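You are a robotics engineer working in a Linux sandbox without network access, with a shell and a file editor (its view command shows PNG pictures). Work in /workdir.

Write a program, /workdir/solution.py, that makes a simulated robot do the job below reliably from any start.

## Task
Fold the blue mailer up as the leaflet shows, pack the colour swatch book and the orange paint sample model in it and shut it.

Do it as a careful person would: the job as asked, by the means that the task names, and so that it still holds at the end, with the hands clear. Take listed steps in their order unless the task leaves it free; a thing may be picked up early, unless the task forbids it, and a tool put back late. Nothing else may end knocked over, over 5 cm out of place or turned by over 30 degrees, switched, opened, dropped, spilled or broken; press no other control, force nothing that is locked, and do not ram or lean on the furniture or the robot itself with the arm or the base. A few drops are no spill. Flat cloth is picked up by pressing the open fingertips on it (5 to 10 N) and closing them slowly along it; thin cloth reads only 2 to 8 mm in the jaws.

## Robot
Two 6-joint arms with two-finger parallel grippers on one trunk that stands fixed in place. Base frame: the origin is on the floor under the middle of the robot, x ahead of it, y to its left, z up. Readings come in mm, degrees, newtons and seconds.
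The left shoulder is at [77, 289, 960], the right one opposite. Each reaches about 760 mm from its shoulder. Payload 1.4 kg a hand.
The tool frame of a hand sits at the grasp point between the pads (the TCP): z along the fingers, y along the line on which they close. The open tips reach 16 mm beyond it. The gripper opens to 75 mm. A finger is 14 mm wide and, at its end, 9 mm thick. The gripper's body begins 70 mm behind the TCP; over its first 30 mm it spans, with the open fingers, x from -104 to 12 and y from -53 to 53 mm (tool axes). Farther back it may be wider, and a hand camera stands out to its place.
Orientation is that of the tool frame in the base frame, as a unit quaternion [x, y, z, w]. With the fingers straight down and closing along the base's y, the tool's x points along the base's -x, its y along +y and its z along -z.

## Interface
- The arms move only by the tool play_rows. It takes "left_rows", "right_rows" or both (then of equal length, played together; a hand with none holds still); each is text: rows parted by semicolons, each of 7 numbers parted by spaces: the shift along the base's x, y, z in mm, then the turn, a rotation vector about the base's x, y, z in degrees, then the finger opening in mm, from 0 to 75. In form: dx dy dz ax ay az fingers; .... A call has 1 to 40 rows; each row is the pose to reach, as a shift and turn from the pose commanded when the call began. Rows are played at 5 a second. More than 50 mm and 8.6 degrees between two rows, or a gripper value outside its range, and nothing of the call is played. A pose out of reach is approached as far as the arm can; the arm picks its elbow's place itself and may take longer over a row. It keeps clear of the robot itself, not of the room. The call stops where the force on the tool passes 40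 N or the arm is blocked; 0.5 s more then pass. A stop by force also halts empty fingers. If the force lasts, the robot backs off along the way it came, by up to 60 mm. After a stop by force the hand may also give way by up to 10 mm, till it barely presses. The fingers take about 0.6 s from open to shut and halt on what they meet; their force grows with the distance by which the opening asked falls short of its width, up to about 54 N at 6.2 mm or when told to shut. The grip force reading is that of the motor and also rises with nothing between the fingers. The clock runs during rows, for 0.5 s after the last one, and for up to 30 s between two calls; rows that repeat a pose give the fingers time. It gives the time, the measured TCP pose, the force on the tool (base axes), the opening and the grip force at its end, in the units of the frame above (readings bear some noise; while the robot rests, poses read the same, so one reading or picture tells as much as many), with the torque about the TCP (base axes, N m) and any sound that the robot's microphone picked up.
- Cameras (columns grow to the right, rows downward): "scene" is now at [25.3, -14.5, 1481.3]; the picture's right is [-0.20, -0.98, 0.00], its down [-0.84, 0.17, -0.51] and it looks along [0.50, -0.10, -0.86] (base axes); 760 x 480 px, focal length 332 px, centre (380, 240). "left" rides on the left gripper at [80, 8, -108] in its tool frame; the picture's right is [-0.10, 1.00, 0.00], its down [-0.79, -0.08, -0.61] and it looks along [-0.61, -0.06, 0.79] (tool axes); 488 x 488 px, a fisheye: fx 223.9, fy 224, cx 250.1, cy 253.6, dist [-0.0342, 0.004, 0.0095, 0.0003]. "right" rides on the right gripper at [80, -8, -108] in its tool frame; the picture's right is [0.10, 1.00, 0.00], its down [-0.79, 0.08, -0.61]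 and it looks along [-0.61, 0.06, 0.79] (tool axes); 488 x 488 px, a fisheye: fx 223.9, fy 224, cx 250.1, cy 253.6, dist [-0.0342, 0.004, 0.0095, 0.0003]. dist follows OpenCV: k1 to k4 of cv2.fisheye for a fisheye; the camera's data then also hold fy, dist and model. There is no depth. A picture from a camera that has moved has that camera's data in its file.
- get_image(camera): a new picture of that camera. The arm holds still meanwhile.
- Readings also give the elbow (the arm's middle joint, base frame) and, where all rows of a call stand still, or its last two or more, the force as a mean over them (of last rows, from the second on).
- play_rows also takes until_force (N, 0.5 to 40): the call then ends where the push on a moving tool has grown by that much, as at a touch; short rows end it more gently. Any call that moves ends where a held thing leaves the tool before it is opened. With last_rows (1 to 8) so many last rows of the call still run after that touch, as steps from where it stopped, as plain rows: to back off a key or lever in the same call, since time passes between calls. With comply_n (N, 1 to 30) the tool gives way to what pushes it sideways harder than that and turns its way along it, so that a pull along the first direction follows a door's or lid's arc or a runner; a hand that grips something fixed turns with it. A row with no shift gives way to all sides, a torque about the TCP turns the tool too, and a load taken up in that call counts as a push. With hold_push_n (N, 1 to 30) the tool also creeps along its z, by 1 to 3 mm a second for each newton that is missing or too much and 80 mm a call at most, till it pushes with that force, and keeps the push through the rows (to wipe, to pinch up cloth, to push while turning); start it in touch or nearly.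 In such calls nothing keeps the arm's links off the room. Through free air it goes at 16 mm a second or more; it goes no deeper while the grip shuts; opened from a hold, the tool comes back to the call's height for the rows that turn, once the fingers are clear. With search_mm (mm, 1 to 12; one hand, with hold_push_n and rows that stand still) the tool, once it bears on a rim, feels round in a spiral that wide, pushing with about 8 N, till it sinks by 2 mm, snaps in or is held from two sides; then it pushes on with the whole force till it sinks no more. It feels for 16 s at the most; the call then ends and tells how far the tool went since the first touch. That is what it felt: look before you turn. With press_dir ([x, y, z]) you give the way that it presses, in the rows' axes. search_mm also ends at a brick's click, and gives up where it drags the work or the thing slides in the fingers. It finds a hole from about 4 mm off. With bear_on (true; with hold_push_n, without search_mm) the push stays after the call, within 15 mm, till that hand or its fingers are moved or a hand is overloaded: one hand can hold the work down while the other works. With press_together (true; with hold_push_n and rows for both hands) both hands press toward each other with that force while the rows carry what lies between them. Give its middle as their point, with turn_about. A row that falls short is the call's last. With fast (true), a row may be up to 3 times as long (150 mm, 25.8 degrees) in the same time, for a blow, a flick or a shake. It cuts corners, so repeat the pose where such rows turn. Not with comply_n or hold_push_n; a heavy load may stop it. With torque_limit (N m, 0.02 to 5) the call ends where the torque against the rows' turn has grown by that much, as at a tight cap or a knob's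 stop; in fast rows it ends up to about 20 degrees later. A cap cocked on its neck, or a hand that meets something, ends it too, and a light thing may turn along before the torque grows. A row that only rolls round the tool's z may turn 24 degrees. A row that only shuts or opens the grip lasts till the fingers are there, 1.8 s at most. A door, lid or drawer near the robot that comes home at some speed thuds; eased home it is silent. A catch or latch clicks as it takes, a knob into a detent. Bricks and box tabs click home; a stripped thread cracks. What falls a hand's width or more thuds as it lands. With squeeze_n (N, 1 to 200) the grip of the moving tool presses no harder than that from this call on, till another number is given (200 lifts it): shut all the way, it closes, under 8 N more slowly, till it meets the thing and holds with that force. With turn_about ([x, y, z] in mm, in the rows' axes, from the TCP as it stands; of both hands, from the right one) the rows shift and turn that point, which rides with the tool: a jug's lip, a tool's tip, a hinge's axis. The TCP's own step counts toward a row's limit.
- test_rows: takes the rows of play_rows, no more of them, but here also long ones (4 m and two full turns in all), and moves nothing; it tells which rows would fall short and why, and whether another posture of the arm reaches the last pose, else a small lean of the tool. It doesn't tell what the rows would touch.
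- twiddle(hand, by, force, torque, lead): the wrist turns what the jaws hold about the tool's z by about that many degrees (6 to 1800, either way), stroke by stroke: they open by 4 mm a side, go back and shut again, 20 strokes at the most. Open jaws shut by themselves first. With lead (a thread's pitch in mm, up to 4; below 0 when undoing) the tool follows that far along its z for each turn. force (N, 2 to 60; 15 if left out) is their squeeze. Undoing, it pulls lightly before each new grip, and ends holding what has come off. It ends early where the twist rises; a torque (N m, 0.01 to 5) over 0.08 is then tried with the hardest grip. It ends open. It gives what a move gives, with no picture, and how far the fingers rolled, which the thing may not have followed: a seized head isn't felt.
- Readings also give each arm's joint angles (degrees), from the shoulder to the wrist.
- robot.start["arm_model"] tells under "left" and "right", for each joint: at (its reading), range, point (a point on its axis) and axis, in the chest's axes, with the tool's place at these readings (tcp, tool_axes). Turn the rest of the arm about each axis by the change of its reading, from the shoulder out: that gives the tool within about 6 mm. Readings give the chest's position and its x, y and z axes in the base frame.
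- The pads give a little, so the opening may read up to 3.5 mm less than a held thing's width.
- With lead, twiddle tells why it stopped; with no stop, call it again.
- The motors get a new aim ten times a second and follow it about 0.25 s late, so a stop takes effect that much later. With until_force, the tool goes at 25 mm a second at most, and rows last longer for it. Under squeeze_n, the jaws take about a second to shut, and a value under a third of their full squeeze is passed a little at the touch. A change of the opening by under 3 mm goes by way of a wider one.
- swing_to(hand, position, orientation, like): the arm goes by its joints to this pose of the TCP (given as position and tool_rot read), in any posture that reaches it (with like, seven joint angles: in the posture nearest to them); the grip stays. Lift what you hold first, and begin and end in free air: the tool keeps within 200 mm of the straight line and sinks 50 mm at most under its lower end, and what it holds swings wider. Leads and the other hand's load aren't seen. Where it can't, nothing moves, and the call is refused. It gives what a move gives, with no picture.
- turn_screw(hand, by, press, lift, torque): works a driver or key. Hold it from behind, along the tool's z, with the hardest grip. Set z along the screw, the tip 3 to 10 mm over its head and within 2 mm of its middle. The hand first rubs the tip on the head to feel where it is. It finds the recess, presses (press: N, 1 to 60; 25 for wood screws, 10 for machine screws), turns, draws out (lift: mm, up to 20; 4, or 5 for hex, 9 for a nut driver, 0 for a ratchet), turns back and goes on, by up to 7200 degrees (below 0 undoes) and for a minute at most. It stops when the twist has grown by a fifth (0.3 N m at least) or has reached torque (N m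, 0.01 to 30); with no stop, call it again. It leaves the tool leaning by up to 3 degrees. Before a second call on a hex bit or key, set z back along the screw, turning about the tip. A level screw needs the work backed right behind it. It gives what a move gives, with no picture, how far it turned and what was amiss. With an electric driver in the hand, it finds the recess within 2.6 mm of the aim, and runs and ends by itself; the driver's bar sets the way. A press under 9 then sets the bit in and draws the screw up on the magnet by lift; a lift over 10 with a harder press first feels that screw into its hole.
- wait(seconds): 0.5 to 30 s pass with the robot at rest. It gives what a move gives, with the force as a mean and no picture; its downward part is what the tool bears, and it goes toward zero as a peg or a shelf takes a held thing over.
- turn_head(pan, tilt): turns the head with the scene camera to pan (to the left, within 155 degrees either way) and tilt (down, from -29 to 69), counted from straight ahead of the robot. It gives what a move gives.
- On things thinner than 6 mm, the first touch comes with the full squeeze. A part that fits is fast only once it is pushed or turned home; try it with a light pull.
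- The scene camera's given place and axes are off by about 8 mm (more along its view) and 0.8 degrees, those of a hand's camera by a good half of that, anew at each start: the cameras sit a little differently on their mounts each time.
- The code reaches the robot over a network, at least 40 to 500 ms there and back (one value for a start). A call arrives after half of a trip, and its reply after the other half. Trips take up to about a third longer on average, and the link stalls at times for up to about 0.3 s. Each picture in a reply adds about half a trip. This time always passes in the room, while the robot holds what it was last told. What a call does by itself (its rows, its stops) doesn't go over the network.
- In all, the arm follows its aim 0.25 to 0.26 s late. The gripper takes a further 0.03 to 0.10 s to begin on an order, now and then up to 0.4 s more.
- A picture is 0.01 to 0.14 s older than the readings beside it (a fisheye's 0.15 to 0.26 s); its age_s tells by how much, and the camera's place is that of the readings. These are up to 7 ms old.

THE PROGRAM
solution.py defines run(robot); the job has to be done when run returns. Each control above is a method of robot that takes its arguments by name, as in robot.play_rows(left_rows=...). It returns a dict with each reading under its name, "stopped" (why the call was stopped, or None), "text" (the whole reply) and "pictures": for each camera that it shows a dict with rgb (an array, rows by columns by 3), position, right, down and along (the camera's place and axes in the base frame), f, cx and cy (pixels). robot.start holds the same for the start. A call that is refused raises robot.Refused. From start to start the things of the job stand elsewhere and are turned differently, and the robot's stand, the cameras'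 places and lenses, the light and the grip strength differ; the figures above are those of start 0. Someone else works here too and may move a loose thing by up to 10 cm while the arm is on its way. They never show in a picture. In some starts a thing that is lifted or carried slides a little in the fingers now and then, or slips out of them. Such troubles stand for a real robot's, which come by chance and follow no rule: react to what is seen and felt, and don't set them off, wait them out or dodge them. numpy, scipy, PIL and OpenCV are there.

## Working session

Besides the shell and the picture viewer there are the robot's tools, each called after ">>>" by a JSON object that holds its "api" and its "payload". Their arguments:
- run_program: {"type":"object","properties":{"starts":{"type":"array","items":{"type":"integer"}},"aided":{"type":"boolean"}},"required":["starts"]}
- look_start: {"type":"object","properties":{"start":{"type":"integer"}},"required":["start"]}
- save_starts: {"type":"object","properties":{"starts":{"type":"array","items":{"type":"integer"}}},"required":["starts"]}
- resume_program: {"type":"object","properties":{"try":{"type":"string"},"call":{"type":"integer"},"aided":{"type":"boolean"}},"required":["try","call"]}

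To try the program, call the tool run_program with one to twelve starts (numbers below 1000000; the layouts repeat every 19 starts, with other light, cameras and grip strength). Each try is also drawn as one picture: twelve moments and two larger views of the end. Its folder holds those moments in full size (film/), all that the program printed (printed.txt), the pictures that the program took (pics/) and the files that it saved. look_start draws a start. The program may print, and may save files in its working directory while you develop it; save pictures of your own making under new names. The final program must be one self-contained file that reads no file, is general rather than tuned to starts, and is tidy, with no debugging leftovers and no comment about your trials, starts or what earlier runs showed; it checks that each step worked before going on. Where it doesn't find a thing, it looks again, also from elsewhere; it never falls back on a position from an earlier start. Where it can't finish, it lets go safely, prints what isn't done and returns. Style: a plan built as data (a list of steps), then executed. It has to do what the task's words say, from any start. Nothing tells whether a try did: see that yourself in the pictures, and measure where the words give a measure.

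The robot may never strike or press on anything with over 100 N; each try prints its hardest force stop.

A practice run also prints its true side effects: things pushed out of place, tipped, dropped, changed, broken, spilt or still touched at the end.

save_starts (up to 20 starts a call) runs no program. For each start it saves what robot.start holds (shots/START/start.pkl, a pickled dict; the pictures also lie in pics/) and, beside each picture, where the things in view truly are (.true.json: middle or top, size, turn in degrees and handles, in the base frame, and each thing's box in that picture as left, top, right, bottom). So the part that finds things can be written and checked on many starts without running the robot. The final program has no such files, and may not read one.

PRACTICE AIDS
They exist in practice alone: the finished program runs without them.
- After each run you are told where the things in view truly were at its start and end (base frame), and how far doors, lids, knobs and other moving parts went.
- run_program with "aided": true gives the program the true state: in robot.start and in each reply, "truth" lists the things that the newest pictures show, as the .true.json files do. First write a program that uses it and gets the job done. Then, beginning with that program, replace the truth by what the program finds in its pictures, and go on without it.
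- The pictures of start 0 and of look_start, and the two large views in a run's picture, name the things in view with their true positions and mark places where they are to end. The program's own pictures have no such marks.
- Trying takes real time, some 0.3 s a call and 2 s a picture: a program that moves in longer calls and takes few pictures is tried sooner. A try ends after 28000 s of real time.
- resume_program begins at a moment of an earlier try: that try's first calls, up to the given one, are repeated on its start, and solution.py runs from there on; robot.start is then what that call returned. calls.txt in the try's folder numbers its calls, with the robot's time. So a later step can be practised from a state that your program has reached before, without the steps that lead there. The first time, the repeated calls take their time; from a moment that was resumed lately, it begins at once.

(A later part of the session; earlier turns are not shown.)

>>> {"api": "run_program", "payload": {"starts": [61,19,24,29], "aided": true}}

```text
start 61: the program ran to its end; ended at 374 s after 195 calls; force stops 0; side effects: sample box lid is still touched; sample box flap is still touched; sample box right dust is still touched; picture: runs/030_start61/film.png
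truly, at the start (base frame, mm): blue mailer middle [452.0, 178.0, 741.0], turned -66.0 degrees; colour swatch book middle [567.0, -295.0, 752.0], turned -179.0 degrees; blue mailer inside top [456.0, 180.0, 743.0], turned -66.0 degrees; orange paint sample model middle [562.0, -219.0, 753.0], turned -174.0 degrees; blue mailer left inner wall middle [376.0, 348.0, 741.0], turned to -0.0 degrees (shut 90.0, open 0.0); blue mailer left wall top middle [390.0, 318.0, 741.0], turned to -0.0 degrees (shut 90.0, open 0.0); blue mailer left outer wall middle [404.0, 287.0, 741.0], turned to -0.0 degrees (shut 90.0, open 0.0); blue mailer left back ear middle [482.0, 309.0, 741.0], turned to 0.0 degrees (shut 90.0, open 0.0); blue mailer left front ear middle [335.0, 243.0, 741.0], turned to -0.0 degrees (shut 90.0, open 0.0); blue mailer left lid wing middle [560.0, 335.0, 741.0], turned to 0.0 degrees (shut 90.0, open 0.0); white sample tray middle [565.0, -259.0, 745.0], turned -177.0 degrees; blue mailer back wall middle [527.0, 211.0, 741.0], turned to -0.0 degrees (shut 90.0, open 0.0); blue mailer front wall middle [377.0, 145.0, 741.0], turned to 0.0 degrees (shut 90.0, open 0.0); blue mailer lid middle [600.0, 244.0, 741.0], turned to -0.0 degrees (shut 90.0, open 0.0)
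truly, at the end (base frame, mm): blue mailer middle [428.0, 12.0, 742.0], turned -98.0 degrees; blue mailer inside top [432.0, 12.0, 743.0], turned -98.0 degrees; blue mailer right lid wing middle [482.0, -96.0, 851.0], turned to -0.6 degrees (shut 90.0, open 0.0); blue mailer left inner wall middle [442.0, 110.0, 805.0], turned to 70.8 degrees (shut 90.0, open 0.0); blue mailer tuck flap middle [506.0, 1.0, 927.0], turned to 0.7 degrees (shut 90.0, open 0.0); blue mailer left wall top middle [446.0, 138.0, 792.0], turned to 39.2 degrees (shut 90.0, open 0.0); blue mailer left lid wing middle [511.0, 100.0, 851.0], turned to 0.5 degrees (shut 90.0, open 0.0); blue mailer lid middle [496.0, 2.0, 851.0], turned to 3.2 degrees (shut 90.0, open 0.0); blue mailer left front ear middle [409.0, 104.0, 772.0], turned to 82.7 degrees (shut 90.0, open 0.0); blue mailer left back ear middle [475.0, 92.0, 774.0], turned to 87.1 degrees (shut 90.0, open 0.0); blue mailer left outer wall middle [444.0, 119.0, 765.0], turned to 50.7 degrees (shut 90.0, open 0.0); blue mailer right back ear middle [469.0, -102.0, 770.0], turned to -0.7 degrees (shut 90.0, open 0.0); blue mailer front wall middle [374.0, 20.0, 772.0], turned to 85.0 degrees (shut 90.0, open 0.0); blue mailer back wall middle [484.0, 4.0, 772.0], turned to 79.4 degrees (shut 90.0, open 0.0); blue mailer right outer wall middle [410.0, -105.0, 742.0], turned to 0.4 degrees (shut 90.0, open 0.0); blue mailer right front ear middle [355.0, -85.0, 770.0], turned to -10.8 degrees (shut 90.0, open 0.0)
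truly, parts that move: blue mailer left inner wall turns from 90 (shut) to 0 (open) degrees: -0 at the start, -0 to 123.2 on the way, 70.8 at the end; blue mailer left wall top turns from 90 (shut) to 0 (open) degrees: -0 at the start, -0 to 74.7 on the way, 39.2 at the end; blue mailer left outer wall turns from 90 (shut) to 0 (open) degrees: -0 at the start, -1.3 to 90.8 on the way, 50.7 at the end; blue mailer left back ear turns from 90 (shut) to 0 (open) degrees: 0 at the start, -1.2 to 147.4 on the way, 87.1 at the end; blue mailer left front ear turns from 90 (shut) to 0 (open) degrees: -0 at the start, -25.4 to 140.1 on the way, 82.7 at the end; blue mailer left lid wing turns from 90 (shut) to 0 (open) degrees: 0 at the start, 0 to 0.7 on the way, 0.5 at the end; blue mailer back wall turns from 90 (shut) to 0 (open) degrees: -0 at the start, -0 to 139.8 on the way, 79.4 at the end; blue mailer front wall turns from 90 (shut) to 0 (open) degrees: 0 at the start, 0 to 147.3 on the way, 85 at the end

start 19: the program ran to its end; ended at 377 s after 186 calls; force stops 0; side effects: none; picture: runs/030_start19/film.png
truly, at the start (base frame, mm): blue mailer middle [473.0, 72.0, 741.0], turned -33.0 degrees; colour swatch book middle [445.0, -289.0, 752.0], turned 86.0 degrees; blue mailer inside top [475.0, 75.0, 743.0], turned -33.0 degrees; orange paint sample model middle [521.0, -292.0, 753.0], turned 91.0 degrees; blue mailer left front ear middle [339.0, 63.0, 741.0], turned to -0.0 degrees (shut 90.0, open 0.0); blue mailer left outer wall middle [373.0, 137.0, 741.0], turned to -0.0 degrees (shut 90.0, open 0.0); blue mailer left wall top middle [345.0, 155.0, 741.0], turned to -0.0 degrees (shut 90.0, open 0.0); blue mailer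 left inner wall middle [317.0, 173.0, 741.0], turned to -0.0 degrees (shut 90.0, open 0.0); blue mailer front wall middle [428.0, 4.0, 741.0], turned to 0.0 degrees (shut 90.0, open 0.0); blue mailer left back ear middle [427.0, 198.0, 741.0], turned to 0.0 degrees (shut 90.0, open 0.0); blue mailer back wall middle [518.0, 141.0, 741.0], turned to -0.0 degrees (shut 90.0, open 0.0); blue mailer left lid wing middle [478.0, 262.0, 741.0], turned to 0.0 degrees (shut 90.0, open 0.0); blue mailer right front ear middle [519.0, -54.0, 741.0], turned to -0.0 degrees (shut 90.0, open 0.0); blue mailer right outer wall middle [573.0, 7.0, 741.0], turned to -0.0 degrees (shut 90.0, open 0.0); blue mailer lid middle [561.0, 208.0, 741.0], turned to -0.0 degrees (shut 90.0, open 0.0); blue mailer right back ear middle [607.0, 81.0, 741.0], turned to 0.0 degrees (shut 90.0, open 0.0)
truly, at the end (base frame, mm): blue mailer middle [477.0, 87.0, 741.0], turned -65.0 degrees; colour swatch book middle [445.0, -289.0, 752.0], turned 86.0 degrees; blue mailer inside top [480.0, 89.0, 743.0], turned -65.0 degrees; orange paint sample model middle [521.0, -292.0, 753.0], turned 91.0 degrees; blue mailer left wall top middle [423.0, 202.0, 792.0], turned to 40.3 degrees (shut 90.0, open 0.0); blue mailer left inner wall middle [435.0, 176.0, 805.0], turned to 69.6 degrees (shut 90.0, open 0.0); blue mailer left lid wing middle [505.0, 210.0, 849.0], turned to 0.8 degrees (shut 90.0, open 0.0); blue mailer left outer wall middle [431.0, 185.0, 765.0], turned to 50.9 degrees (shut 90.0, open 0.0); white sample tray middle [481.0, -291.0, 745.0], turned 88.0 degrees; blue mailer tuck flap middle [564.0, 127.0, 924.0], turned to -0.2 degrees (shut 90.0, open 0.0); blue mailer lid middle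 [547.0, 120.0, 849.0], turned to 0.3 degrees (shut 90.0, open 0.0); blue mailer front wall middle [428.0, 64.0, 772.0], turned to 85.8 degrees (shut 90.0, open 0.0); blue mailer back wall middle [530.0, 112.0, 771.0], turned to 76.2 degrees (shut 90.0, open 0.0); blue mailer right front ear middle [471.0, -34.0, 770.0], turned to -6.0 degrees (shut 90.0, open 0.0)
truly, parts that move: blue mailer left front ear turns from 90 (shut) to 0 (open) degrees: -0 at the start, -17.9 to 139.6 on the way, 86.2 at the end; blue mailer left outer wall turns from 90 (shut) to 0 (open) degrees: -0 at the start, -0 to 90.5 on the way, 50.9 at the end; blue mailer left wall top turns from 90 (shut) to 0 (open) degrees: -0 at the start, -0 to 75.4 on the way, 40.3 at the end; blue mailer left inner wall turns from 90 (shut) to 0 (open) degrees: -0 at the start, -0.1 to 122.5 on the way, 69.6 at the end; blue mailer front wall turns from 90 (shut) to 0 (open) degrees: 0 at the start, 0 to 144.6 on the way, 85.8 at the end; blue mailer left back ear turns from 90 (shut) to 0 (open) degrees: 0 at the start, -1.2 to 142 on the way, 83.8 at the end; blue mailer back wall turns from 90 (shut) to 0 (open) degrees: -0 at the start, -0.3 to 139.8 on the way, 76.2 at the end; blue mailer left lid wing turns from 90 (shut) to 0 (open) degrees: 0 at the start, 0 to 6.9 on the way, 0.8 at the end

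start 24: the program ran to its end; ended at 281 s after 145 calls; force stops 1, the hardest at 40 N; side effects: none; picture: runs/030_start24/film.png
truly, at the start (base frame, mm): blue mailer middle [428.0, 197.0, 741.0], turned -106.0 degrees; colour swatch book middle [508.0, -290.0, 752.0], turned -148.0 degrees; blue mailer inside top [432.0, 196.0, 743.0], turned -106.0 degrees; orange paint sample model middle [466.0, -227.0, 753.0], turned -143.0 degrees; blue mailer right front ear middle [321.0, 116.0, 741.0], turned to -0.0 degrees (shut 90.0, open 0.0); blue mailer right outer wall middle [395.0, 82.0, 741.0], turned to -0.0 degrees (shut 90.0, open 0.0); blue mailer right wall top middle [386.0, 50.0, 741.0], turned to -0.0 degrees (shut 90.0, open 0.0); blue mailer front wall middle [350.0, 219.0, 741.0], turned to 0.0 degrees (shut 90.0, open 0.0); blue mailer right inner wall middle [377.0, 18.0, 741.0], turned to -0.0 degrees (shut 90.0, open 0.0); blue mailer right back ear middle [476.0, 71.0, 741.0], turned to 0.0 degrees (shut 90.0, open 0.0); blue mailer back wall middle [507.0, 174.0, 741.0], turned to -0.0 degrees (shut 90.0, open 0.0); blue mailer left front ear middle [380.0, 322.0, 741.0], turned to -0.0 degrees (shut 90.0, open 0.0); blue mailer left outer wall middle [461.0, 311.0, 741.0], turned to -0.0 degrees (shut 90.0, open 0.0); blue mailer right lid wing middle [557.0, 56.0, 741.0], turned to 0.0 degrees (shut 90.0, open 0.0); blue mailer left wall top middle [470.0, 344.0, 741.0], turned to -0.0 degrees (shut 90.0, open 0.0); blue mailer left back ear middle [535.0, 278.0, 741.0], turned to 0.0 degrees (shut 90.0, open 0.0)
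truly, at the end (base frame, mm): blue mailer middle [432.0, 60.0, 741.0], turned -96.0 degrees; colour swatch book middle [517.0, -310.0, 752.0], turned -154.0 degrees; blue mailer inside top [436.0, 59.0, 743.0], turned -96.0 degrees; orange paint sample model middle [481.0, -243.0, 753.0], turned -149.0 degrees; blue mailer left inner wall middle [452.0, 244.0, 742.0], turned to -0.0 degrees (shut 90.0, open 0.0); blue mailer left front ear middle [397.0, 165.0, 774.0], turned to 46.2 degrees (shut 90.0, open 0.0); white sample tray middle [500.0, -279.0, 745.0], turned -152.0 degrees; blue mailer left wall top middle [449.0, 212.0, 742.0], turned to 0.0 degrees (shut 90.0, open 0.0); blue mailer left outer wall middle [445.0, 178.0, 742.0], turned to 0.4 degrees (shut 90.0, open 0.0); blue mailer right inner wall middle [411.0, -125.0, 742.0], turned to 0.3 degrees (shut 90.0, open 0.0); blue mailer left back ear middle [488.0, 142.0, 778.0], turned to 82.9 degrees (shut 90.0, open 0.0); blue mailer left lid wing middle [541.0, 147.0, 841.0], turned to 0.5 degrees (shut 90.0, open 0.0); blue mailer front wall middle [370.0, 66.0, 770.0], turned to 70.1 degrees (shut 90.0, open 0.0); blue mailer right wall top middle [415.0, -92.0, 742.0], turned to 0.4 degrees (shut 90.0, open 0.0); blue mailer right front ear middle [355.0, -40.0, 767.0], turned to -10.1 degrees (shut 90.0, open 0.0); blue mailer right outer wall middle [419.0, -59.0, 742.0], turned to 0.3 degrees (shut 90.0, open 0.0)
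truly, parts that move: blue mailer right front ear turns from 90 (shut) to 0 (open) degrees: -0 at the start, -24.3 to -0 on the way, -10.1 at the end; blue mailer right outer wall turns from 90 (shut) to 0 (open) degrees: -0 at the start, -0 to 2.5 on the way, 0.3 at the end; blue mailer right wall top turns from 90 (shut) to 0 (open) degrees: -0 at the start, -0.1 to 0.4 on the way, 0.4 at the end; blue mailer front wall turns from 90 (shut) to 0 (open) degrees: 0 at the start, 0 to 147 on the way, 70.1 at the end; blue mailer right inner wall turns from 90 (shut) to 0 (open) degrees: -0 at the start, -0 to 0.3 on the way, 0.3 at the end; blue mailer right back ear turns from 90 (shut) to 0 (open) degrees: 0 at the start, -8 to 0.2 on the way, -0.8 at the end; blue mailer back wall turns from 90 (shut) to 0 (open) degrees: -0 at the start, -0.1 to 140.1 on the way, 60 at the end; blue mailer left front ear turns from 90 (shut) to 0 (open) degrees: -0 at the start, -24.3 to 104.5 on the way, 46.2 at the end

start 29: the program ran to its end; ended at 378 s after 202 calls; force stops 0; side effects: none; picture: runs/030_start29/film.png
truly, at the start (base frame, mm): blue mailer middle [439.0, 159.0, 741.0], turned -115.0 degrees; colour swatch book middle [530.0, -186.0, 752.0], turned -82.0 degrees; blue mailer inside top [443.0, 157.0, 743.0], turned -115.0 degrees; orange paint sample model middle [455.0, -199.0, 753.0], turned -77.0 degrees; blue mailer front wall middle [365.0, 193.0, 741.0], turned to 0.0 degrees (shut 90.0, open 0.0); blue mailer right front ear middle [321.0, 95.0, 741.0], turned to -0.0 degrees (shut 90.0, open 0.0); blue mailer right outer wall middle [389.0, 51.0, 741.0], turned to -0.0 degrees (shut 90.0, open 0.0); blue mailer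 left front ear middle [411.0, 290.0, 741.0], turned to -0.0 degrees (shut 90.0, open 0.0); blue mailer right wall top middle [375.0, 20.0, 741.0], turned to -0.0 degrees (shut 90.0, open 0.0); blue mailer back wall middle [514.0, 124.0, 741.0], turned to -0.0 degrees (shut 90.0, open 0.0); blue mailer left outer wall middle [489.0, 267.0, 741.0], turned to -0.0 degrees (shut 90.0, open 0.0); blue mailer right inner wall middle [361.0, -10.0, 741.0], turned to -0.0 degrees (shut 90.0, open 0.0); blue mailer right back ear middle [467.0, 27.0, 741.0], turned to 0.0 degrees (shut 90.0, open 0.0); blue mailer left wall top middle [503.0, 297.0, 741.0], turned to -0.0 degrees (shut 90.0, open 0.0); blue mailer left back ear middle [557.0, 222.0, 741.0], turned to 0.0 degrees (shut 90.0, open 0.0); blue mailer left inner wall middle [517.0, 327.0, 741.0], turned to -0.0 degrees (shut 90.0, open 0.0)
truly, at the end (base frame, mm): blue mailer middle [470.0, 127.0, 741.0], turned -65.0 degrees; colour swatch book middle [530.0, -186.0, 752.0], turned -82.0 degrees; blue mailer inside top [474.0, 129.0, 743.0], turned -65.0 degrees; orange paint sample model middle [455.0, -199.0, 753.0], turned -77.0 degrees; blue mailer left wall top middle [417.0, 242.0, 793.0], turned to 37.8 degrees (shut 90.0, open 0.0); blue mailer left inner wall middle [429.0, 216.0, 806.0], turned to 71.4 degrees (shut 90.0, open 0.0); blue mailer left lid wing middle [498.0, 250.0, 850.0], turned to 1.2 degrees (shut 90.0, open 0.0); blue mailer left outer wall middle [425.0, 225.0, 765.0], turned to 51.2 degrees (shut 90.0, open 0.0); blue mailer left front ear middle [406.0, 193.0, 772.0], turned to 83.9 degrees (shut 90.0, open 0.0); blue mailer tuck flap middle [557.0, 167.0, 924.0], turned to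 0.1 degrees (shut 90.0, open 0.0); blue mailer lid middle [541.0, 160.0, 849.0], turned to 0.2 degrees (shut 90.0, open 0.0); white sample tray middle [495.0, -192.0, 745.0], turned -80.0 degrees; blue mailer front wall middle [422.0, 105.0, 772.0], turned to 87.0 degrees (shut 90.0, open 0.0); blue mailer back wall middle [524.0, 152.0, 771.0], turned to 76.4 degrees (shut 90.0, open 0.0)
truly, parts that move: blue mailer front wall turns from 90 (shut) to 0 (open) degrees: 0 at the start, 0 to 147 on the way, 87 at the end; blue mailer right front ear turns from 90 (shut) to 0 (open) degrees: -0 at the start, -24.3 to -0 on the way, -10 at the end; blue mailer right outer wall turns from 90 (shut) to 0 (open) degrees: -0 at the start, -0 to 1.9 on the way, 0.3 at the end; blue mailer left front ear turns from 90 (shut) to 0 (open) degrees: -0 at the start, -24.3 to 140.3 on the way, 83.9 at the end; blue mailer right wall top turns from 90 (shut) to 0 (open) degrees: -0 at the start, -0.2 to 0.3 on the way, -0.2 at the end; blue mailer back wall turns from 90 (shut) to 0 (open) degrees: -0 at the start, -0.4 to 139.9 on the way, 76.4 at the end; blue mailer left outer wall turns from 90 (shut) to 0 (open) degrees: -0 at the start, -0 to 90.5 on the way, 51.2 at the end; blue mailer right inner wall turns from 90 (shut) to 0 (open) degrees: -0 at the start, -0.1 to 0.1 on the way, -0.1 at the end
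```

```bash
cd /workdir && ./lg 4 | grep -v -e touch -e squeezed
```

```text
/workdir/runs/030_start19
7 look left 0.98 [-3.5 14.9 -6.1]
17 lift 8.3 l[-60 -70 16] F[-1 -5 17] op56 err[-0 -3 y0] | F=40
28 lift 8.4 l[-59 -71 14] F[0 -4 18] op53 err[-0 -5 y0] | F=56
36 scoop 24 l[-55 -82 20] F[1 -2 2] op40 err[0 0 y-0] | F=25
37 pinch l[-55 -72 29] F[2 -1 1] op3 err[1 8 y-1] | F=43
40 over l[-54 -14 18] F[-1 -0 5] op2 err[7 -8 y2] z3 t2 | F=144 lfe=-18 rfe=-18
42 == front err[0 -12 y-0] z6 t3 | F=82 lfe=-6 lo=3 rfe=-6
48 look left 0.91 [ 9.4 -2.6 -1.8]
49 pinch l[-56 -54 26] F[-0 -0 1] op2 err[0 2 y0] | lo=0
59 press l[-25 -22 -3] F[1 1 13] op0 err[-1 0 y2] | F=73 B=10 lid=7
68 back held r[47 40 164] F[-0 5 -0] op0 err[-3 1 y3] | F=70 B=96 fl=-3
72 == back err[0 -0 y0] | B=49 lid=1
76 pinch r[54 148 118] F[0 -0 1] op2 err[0 -1 y-0] | 
80 back over r[51 -74 85] F[0 -1 5] op2 err[-4 -1 y2] | B=140 lid=10 rbe=-7
82 == set back err[-4 0 y1] | B=80 lid=1 rbe=-1
88 pinch r[54 -59 26] F[0 -1 -0] op2 err[-2 -1 y1] | 
92 look left 0.66 [3.3 0.4 7.6]
104 ear held l[-52 29 23] F[-3 -1 1] op0 err[3 2 y-1] | F=89 B=74 lbe=142
108 look left 0.84 [ 9.1 -3.3 0.1]
109 == left back ear err[1 0 y1] | lbe=84
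124 ear held l[-57 -21 26] F[-1 1 -1] op0 err[1 0 y1] | lfe=140
129 == left front ear err[0 -0 y1] | lfe=82
139 back pushed l[-95 52 115] F[-0 2 -0] op0 err[-2 -2 y1] | B=91
141 == square err[-2 -2 y1] | B=81
151 side 65 l[-129 -8 92] F[-1 2 1] op0 err[4 -1 y1] z2 t2 | F=81 B=76 lo=58 lt=9 li=8
161 look left 0.82 [-11.3 8.6 -3.1]
161 roll 90 l[-79 2 64] F[-2 -3 3] op56 err[-0 -0 y-0] | F=90 lfe=89 lbe=96 lo=89 lt=75 li=24
165 roll 135 l[-71 -10 33] F[3 1 2] op43 err[-0 -0 y-0] | lbe=93 lt=68 li=70
168 roll 160 l[-80 -10 24] F[-1 -2 4] op22 err[-0 0 y-0] | lbe=90 lt=61 li=102
172 roll 178 l[-85 -11 22] F[1 -0 4] op10 err[-1 -2 y0] | lt=55 li=122
173 squeeze l[-86 -10 22] F[1 -1 2] op8 err[-1 -2 y0] | 
174 let go l[-88 -13 83] F[-1 -0 -1] op30 err[-3 -2 y0] | lfe=86 lbe=84 lo=52 lt=40 li=70
TROUBLE left side left hand out of reach, approached as far as the arm can: ro ['fold_side:349', 'travel:185']
183 AFTER err[-0 0 y0] | F=86 B=76 lfe=86 lbe=84 lo=51 lt=40 li=70 rfe=-6
184 LEFT SIDE err[-0 0 y0] | F=86 B=76 lfe=86 lbe=84 lo=51 lt=40 li=70 rfe=-6
FAILED Trouble('no lock') ['whole:22']
184 END err[-0 0 y0] | F=86 B=76 lfe=86 lbe=84 lo=51 lt=40 li=70 rfe=-6
t 373.1
/workdir/runs/030_start24
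17 lift 7.7 l[-55 -78 20] F[1 -6 19] op55 err[-0 -3 y-0] | F=42
18 STOP stopped in row 2 (left hand): the force on the tool passed its limit at 40 
TROUBLE front stopped in row 2 (left hand): the force on the tool passed i ['fold_front:225', 'take:168']
23 AFTER err[-0 0 y-0] | F=16
24 == front err[-0 0 y-0] | 
33 lift 8.0 l[-54 -79 20] F[-0 -4 20] op50 err[0 -5 y0] | F=60
41 scoop 24 l[-56 -74 25] F[1 -1 1] op40 err[-1 2 y0] | F=29
42 pinch l[-56 -71 32] F[-0 -1 1] op2 err[-2 15 y-1] | F=42
46 over l[-56 -13 26] F[0 1 7] op2 err[-5 -7 y0] | F=147 lfe=-24 rfe=-24
48 == front err[-1 -7 y-1] | F=82 lfe=-10 rfe=-10
54 pinch l[-56 -56 26] F[-1 -0 1] op2 err[0 -1 y-0] | F=78 lfe=-3
64 press l[-26 -17 1] F[0 -0 13] op0 err[-1 1 y1] | F=75 B=10 lid=8 lfe=-8
73 back held r[47 21 162] F[1 2 1] op0 err[-1 1 y1] | B=100
77 == back err[0 0 y0] | B=52 lid=1
81 pinch r[35 145 118] F[1 -0 1] op2 err[0 0 y0] | 
85 back over r[34 -72 86] F[2 1 5] op2 err[-4 3 y1] | B=140 lid=11 rbe=-8
87 == set back err[-6 6 y-0] z2 t1 | B=81 lid=1 rbe=-1
93 pinch r[56 80 147] F[1 -1 1] op2 err[0 1 y-0] | B=77
109 ear held l[-57 33 27] F[-1 -1 0] op0 err[-0 -2 y1] z5 t5 | B=67 lid=8 lbe=142
114 == left back ear err[0 -0 y1] z5 t6 | lbe=84
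119 look left 0.23 [1.2 0.3 1.1]
131 ear held l[-60 -17 39] F[-1 2 3] op0 err[1 -25 y0] | F=69 B=45 lid=25 lfe=73
135 look left 0.71 [-4.5 -7.7 -1.6]
136 == left front ear err[-0 -0 y1] z7 t8 | B=49 lfe=46
TROUBLE left front ear a pose is out of the right arm's reach ['fold_ear:284', 'settle:78']
142 AFTER err[-0 0 y-0] | F=70 B=60 lid=10 lfe=46 lbe=83 rfe=-10
143 == left front ear err[-0 0 y-0] | 
FAILED Trouble('gave up left front ear') ['whole:23']
143 END err[-0 0 y-0] | F=70 B=60 lid=10 lfe=46 lbe=83 rfe=-10
t 277.2
/workdir/runs/030_start29
17 lift 10.9 l[-50 -77 23] F[-0 -5 19] op54 err[-2 -3 y2] | F=40
28 lift 8.4 l[-50 -76 23] F[-0 -5 21] op56 err[0 -5 y1] | F=54
36 scoop 24 l[-56 -76 21] F[-1 -0 2] op40 err[-0 1 y-0] | F=25
37 pinch l[-56 -73 28] F[-1 -1 1] op3 err[-1 2 y-0] z2 t2 | F=44
41 over l[-56 -17 23] F[2 -2 6] op3 err[0 -1 y1] z1 t1 | F=147 lfe=-24 rfe=-24
43 == front err[3 -3 y-1] | F=80 lfe=-10 rfe=-10
49 pinch l[-57 -57 28] F[-0 0 1] op2 err[0 -0 y0] | lfe=-3
59 press l[-26 -19 1] F[0 -0 13] op0 err[-1 0 y1] | F=76 B=11 lid=8 lfe=-7
68 back held r[48 19 166] F[1 1 0] op0 err[-1 0 y1] | B=101
72 == back err[0 0 y0] | B=52 lid=1
76 pinch r[35 140 120] F[3 -1 -0] op2 err[0 -1 y-0] | 
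80 back over r[35 -76 89] F[1 -0 6] op2 err[-1 -15 y1] | B=140 lid=10 rbe=-8
82 == set back err[-2 -7 y0] | B=80 lid=1 rbe=-1
87 look right 0.80 [ 4.1 -7.8 -1.4]
88 pinch r[55 -58 29] F[0 -0 0] op2 err[-2 1 y0] | 
104 ear held l[-60 27 20] F[-5 -1 -0] op0 err[9 5 y-3] z7 t7 | F=95 B=83 lbe=121
109 == left back ear err[0 0 y0] | F=88 B=75 lbe=71
122 ear held l[-58 30 24] F[-2 -1 1] op0 err[0 1 y-0] | lbe=141
127 == left back ear err[0 0 y-0] | lbe=84
142 ear held l[-58 -20 26] F[-1 1 -0] op0 err[0 0 y-0] | lfe=140
147 == left front ear err[-0 -0 y-0] | lfe=83
157 back pushed l[-95 53 114] F[-0 2 -0] op0 err[0 -2 y1] z1 t1 | B=92
159 == square err[0 -2 y1] | B=81
169 side 65 l[-134 -13 87] F[-4 1 2] op0 err[2 2 y-0] z4 t4 | F=82 B=76 lo=61 lt=7 li=6
179 roll 90 l[-68 -11 65] F[-2 -2 2] op56 err[-0 -0 y0] | F=88 lfe=89 lbe=94 lo=89 lt=70 li=26
183 roll 135 l[-71 -7 37] F[0 -2 2] op42 err[-0 -0 y0] | lbe=89 li=65
185 roll 160 l[-79 -7 28] F[-0 -1 7] op22 err[0 -0 y0] | lbe=92 lt=63 li=99
188 roll 178 l[-84 -7 22] F[-1 -1 8] op10 err[0 -0 y0] | lt=55 li=122
189 squeeze l[-84 -6 22] F[1 -0 1] op8 err[0 -0 y0] | lt=58
190 let go l[-87 -13 85] F[-2 -1 -1] op30 err[-1 -1 y0] | lfe=85 lbe=84 lo=52 lt=38 li=72
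TROUBLE left side left hand out of reach, approached as far as the arm can: ro ['fold_side:349', 'travel:185']
199 AFTER err[0 -0 y0] | F=87 B=76 lfe=84 lbe=84 lo=51 lt=38 li=71 rfe=-10
200 LEFT SIDE err[0 -0 y0] | F=87 B=76 lfe=84 lbe=84 lo=51 lt=38 li=71 rfe=-10
FAILED Trouble('no lock') ['whole:22']
200 END err[0 -0 y0] | F=87 B=76 lfe=84 lbe=84 lo=51 lt=38 li=71 rfe=-10
t 374.3
/workdir/runs/030_start61
17 lift 8.2 l[-56 -76 23] F[-1 -6 20] op55 err[-1 -5 y1] | F=46
28 lift 7.2 l[-58 -75 22] F[-1 -6 20] op49 err[-2 -6 y1] | F=68
36 scoop 24 l[-56 -70 28] F[-0 -1 0] op40 err[-0 0 y-0] | F=34
37 pinch l[-52 -72 29] F[-0 -0 1] op2 err[2 7 y-0] | F=45
41 over l[-54 -14 22] F[-0 1 7] op2 err[0 5 y1] | F=147 lfe=-25 rfe=-25
43 == front err[0 -3 y-0] z1 t1 | F=81 lfe=-11 rfe=-11
49 pinch l[-55 -57 27] F[-0 -0 1] op2 err[0 -1 y0] | lfe=-3
59 press l[-28 -21 1] F[1 -0 15] op0 err[-1 2 y1] z2 t2 | F=74 B=11 lid=8 lfe=-8
68 back held r[48 26 163] F[-1 2 -0] op0 err[-1 2 y2] | B=99
72 == back err[0 0 y0] | B=51 lid=1
76 pinch r[58 143 120] F[2 -1 1] op2 err[-0 -0 y-0] | 
80 back over r[49 -77 87] F[0 -0 5] op2 err[-11 4 y2] z1 t1 | B=140 lid=10 rbe=-7
82 == set back err[-11 7 y0] z2 t1 | B=81 lid=1 rbe=-1
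86 look left 0.52 [ 3.9 -0.1 0.9]
TROUBLE left back ear a pose is out of the left arm's reach ['fold_ear:289', 'go:121']
94 AFTER err[0 0 y-0] | F=72 B=67 lfe=-8 rfe=-11
95 == left back ear err[0 0 y-0] | 
98 pinch r[54 112 142] F[0 0 1] op2 err[-0 0 y-0] | 
114 ear held l[-58 35 27] F[-1 -1 1] op0 err[1 -8 y1] z9 t9 | lid=11 lbe=147
118 look left 0.38 [ 0.2 -7.1 1.9]
119 == left back ear err[-0 -0 y0] z9 t10 | lbe=87
122 look left 0.28 [-2.1 1.7 -7. ]
134 ear held l[-57 -30 33] F[-1 1 -0] op0 err[0 -3 y0] | F=75 B=57 lfe=140
139 == left front ear err[0 0 y0] z1 t1 | lfe=83
147 front pushed l[-63 -54 47] F[-0 -1 1] op0 err[-1 1 y-0] z10 t10 | F=91 B=66 lid=14
149 == square err[-1 1 y-0] z10 t10 | F=88
161 side 65 l[-136 -9 89] F[-1 2 0] op0 err[7 -7 y1] z3 t3 | B=60 lo=60 lt=7 li=7
171 roll 90 l[-73 -4 69] F[-0 -2 2] op57 err[0 -0 y0] | B=75 lid=8 lfe=89 lbe=92 lo=87 lt=74 li=20
175 roll 135 l[-71 -10 32] F[0 -2 2] op43 err[0 0 y0] | lbe=89 lt=66 li=74
178 roll 160 l[-80 -8 24] F[-0 -1 5] op22 err[-0 1 y0] | lt=56 li=108
182 roll 178 l[-84 -8 21] F[1 1 5] op11 err[-1 0 y0] | lo=90 lt=53 li=123
183 squeeze l[-85 -8 22] F[0 -0 -0] op8 err[-1 0 y0] | lt=56
184 let go l[-85 -11 84] F[-0 1 -1] op30 err[-2 2 y1] | B=79 lid=3 lfe=83 lo=52 lt=39 li=71
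189 press 5 l[-85 -5 67] F[0 -1 7] op0 err[-0 -0 y-1] | li=77
190 press 16 l[-83 -7 65] F[0 -1 16] op0 err[-0 -0 y-1] | 
193 LEFT SIDE err[0 -0 y0] | F=85 B=79 lid=3 lfe=83 lbe=87 lo=51 lt=39 li=71 rfe=-11
FAILED Trouble('no lock') ['whole:22']
193 END err[0 -0 y0] | F=85 B=79 lid=3 lfe=83 lbe=87 lo=51 lt=39 li=71 rfe=-11
t 370.0
15:43
```

```bash
cd /workdir; ls -la; wc -l *.py
```

```text
total 380
drwxr-xr-x  9 agent agent  4096 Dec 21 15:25 .
drwxr-xr-x 22 root  root   4096 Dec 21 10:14 ..
drwxr-xr-x  2 agent agent  4096 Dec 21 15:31 __pycache__
-rw-r--r--  1 agent agent 10271 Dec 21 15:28 act.py
-rw-r--r--  1 agent agent  4728 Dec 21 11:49 box.py
-rw-r--r--  1 agent agent 91137 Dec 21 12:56 cal.pkl
-rw-r--r--  1 agent agent  1181 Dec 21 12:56 cal.py
-rw-r--r--  1 agent agent  1375 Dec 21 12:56 cal2.py
-rw-r--r--  1 agent agent   784 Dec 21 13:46 calchk.py
-rw-r--r--  1 agent agent  1253 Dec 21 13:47 calchk2.py
-rw-r--r--  1 agent agent  1086 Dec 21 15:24 cl.py
-rw-r--r--  1 agent agent   782 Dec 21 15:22 cl2.py
-rw-r--r--  1 agent agent  6551 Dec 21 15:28 dev.py
-rw-r--r--  1 agent agent  1979 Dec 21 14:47 dry.py
-rw-r--r--  1 agent agent   475 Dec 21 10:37 dump.py
-rw-r--r--  1 agent agent  3104 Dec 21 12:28 exp_A2.py
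-rw-r--r--  1 agent agent 14354 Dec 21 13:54 eye.py
-rw-r--r--  1 agent agent  2049 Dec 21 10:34 fing.py
-rw-r--r--  1 agent agent  2596 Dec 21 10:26 flat.py
-rw-r--r--  1 agent agent   564 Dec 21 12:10 frc.py
-rw-r--r--  1 agent agent 13047 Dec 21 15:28 geo.py
-rw-r--r--  1 agent agent 24190 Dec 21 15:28 job.py
-rw-r--r--  1 agent agent   317 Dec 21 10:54 lay.py
-rwxr-xr-x  1 agent agent   214 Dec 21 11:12 lg
-rw-r--r--  1 agent agent  6880 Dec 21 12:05 lib.py
-rw-r--r--  1 agent agent  1126 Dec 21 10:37 mont.py
drwxr-xr-x  2 agent agent  4096 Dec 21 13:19 old
drwxr-xr-x  2 agent agent  4096 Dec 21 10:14 pics
-rw-r--r--  1 agent agent  2502 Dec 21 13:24 plan1.py
drwxr-xr-x 59 agent agent  4096 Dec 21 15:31 runs
drwxr-xr-x 21 agent agent  4096 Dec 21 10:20 shots
-rw-r--r--  1 agent agent  1729 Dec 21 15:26 solution.py
-rw-r--r--  1 agent agent  1445 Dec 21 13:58 st2.py
-rw-r--r--  1 agent agent   555 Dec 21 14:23 st3.py
-rw-r--r--  1 agent agent   771 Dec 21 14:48 st4.py
-rw-r--r--  1 agent agent   564 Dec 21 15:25 st5.py
-rw-r--r--  1 agent agent   666 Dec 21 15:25 st6.py
drwxr-xr-x  3 agent agent  4096 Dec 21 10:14 start0
-rw-r--r--  1 agent agent   551 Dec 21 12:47 t1.py
-rw-r--r--  1 agent agent   811 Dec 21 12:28 top.py
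-rw-r--r--  1 agent agent   483 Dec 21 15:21 tr.py
drwxr-xr-x  2 agent agent  4096 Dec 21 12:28 v
-rw-r--r--  1 agent agent  6634 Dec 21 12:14 vis.py
-rw-r--r--  1 agent agent 12645 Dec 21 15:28 ways.py
-rw-r--r--  1 agent agent  6197 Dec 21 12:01 xp.py
-rw-r--r--  1 agent agent  4097 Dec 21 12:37 xq.py
-rw-r--r--  1 agent agent  8978 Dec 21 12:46 xr.py
   205 act.py
    74 box.py
    16 cal.py
    19 cal2.py
    13 calchk.py
    21 calchk2.py
    16 cl.py
    14 cl2.py
    86 dev.py
    35 dry.py
     7 dump.py
    40 exp_A2.py
   282 eye.py
    32 fing.py
    41 flat.py
     6 frc.py
   307 geo.py
   484 job.py
     6 lay.py
   127 lib.py
    15 mont.py
    21 plan1.py
    25 solution.py
    17 st2.py
    12 st3.py
    13 st4.py
     9 st5.py
     7 st6.py
    12 t1.py
    12 top.py
     7 tr.py
    89 vis.py
   260 ways.py
    98 xp.py
    65 xq.py
   123 xr.py
  2616 total
```

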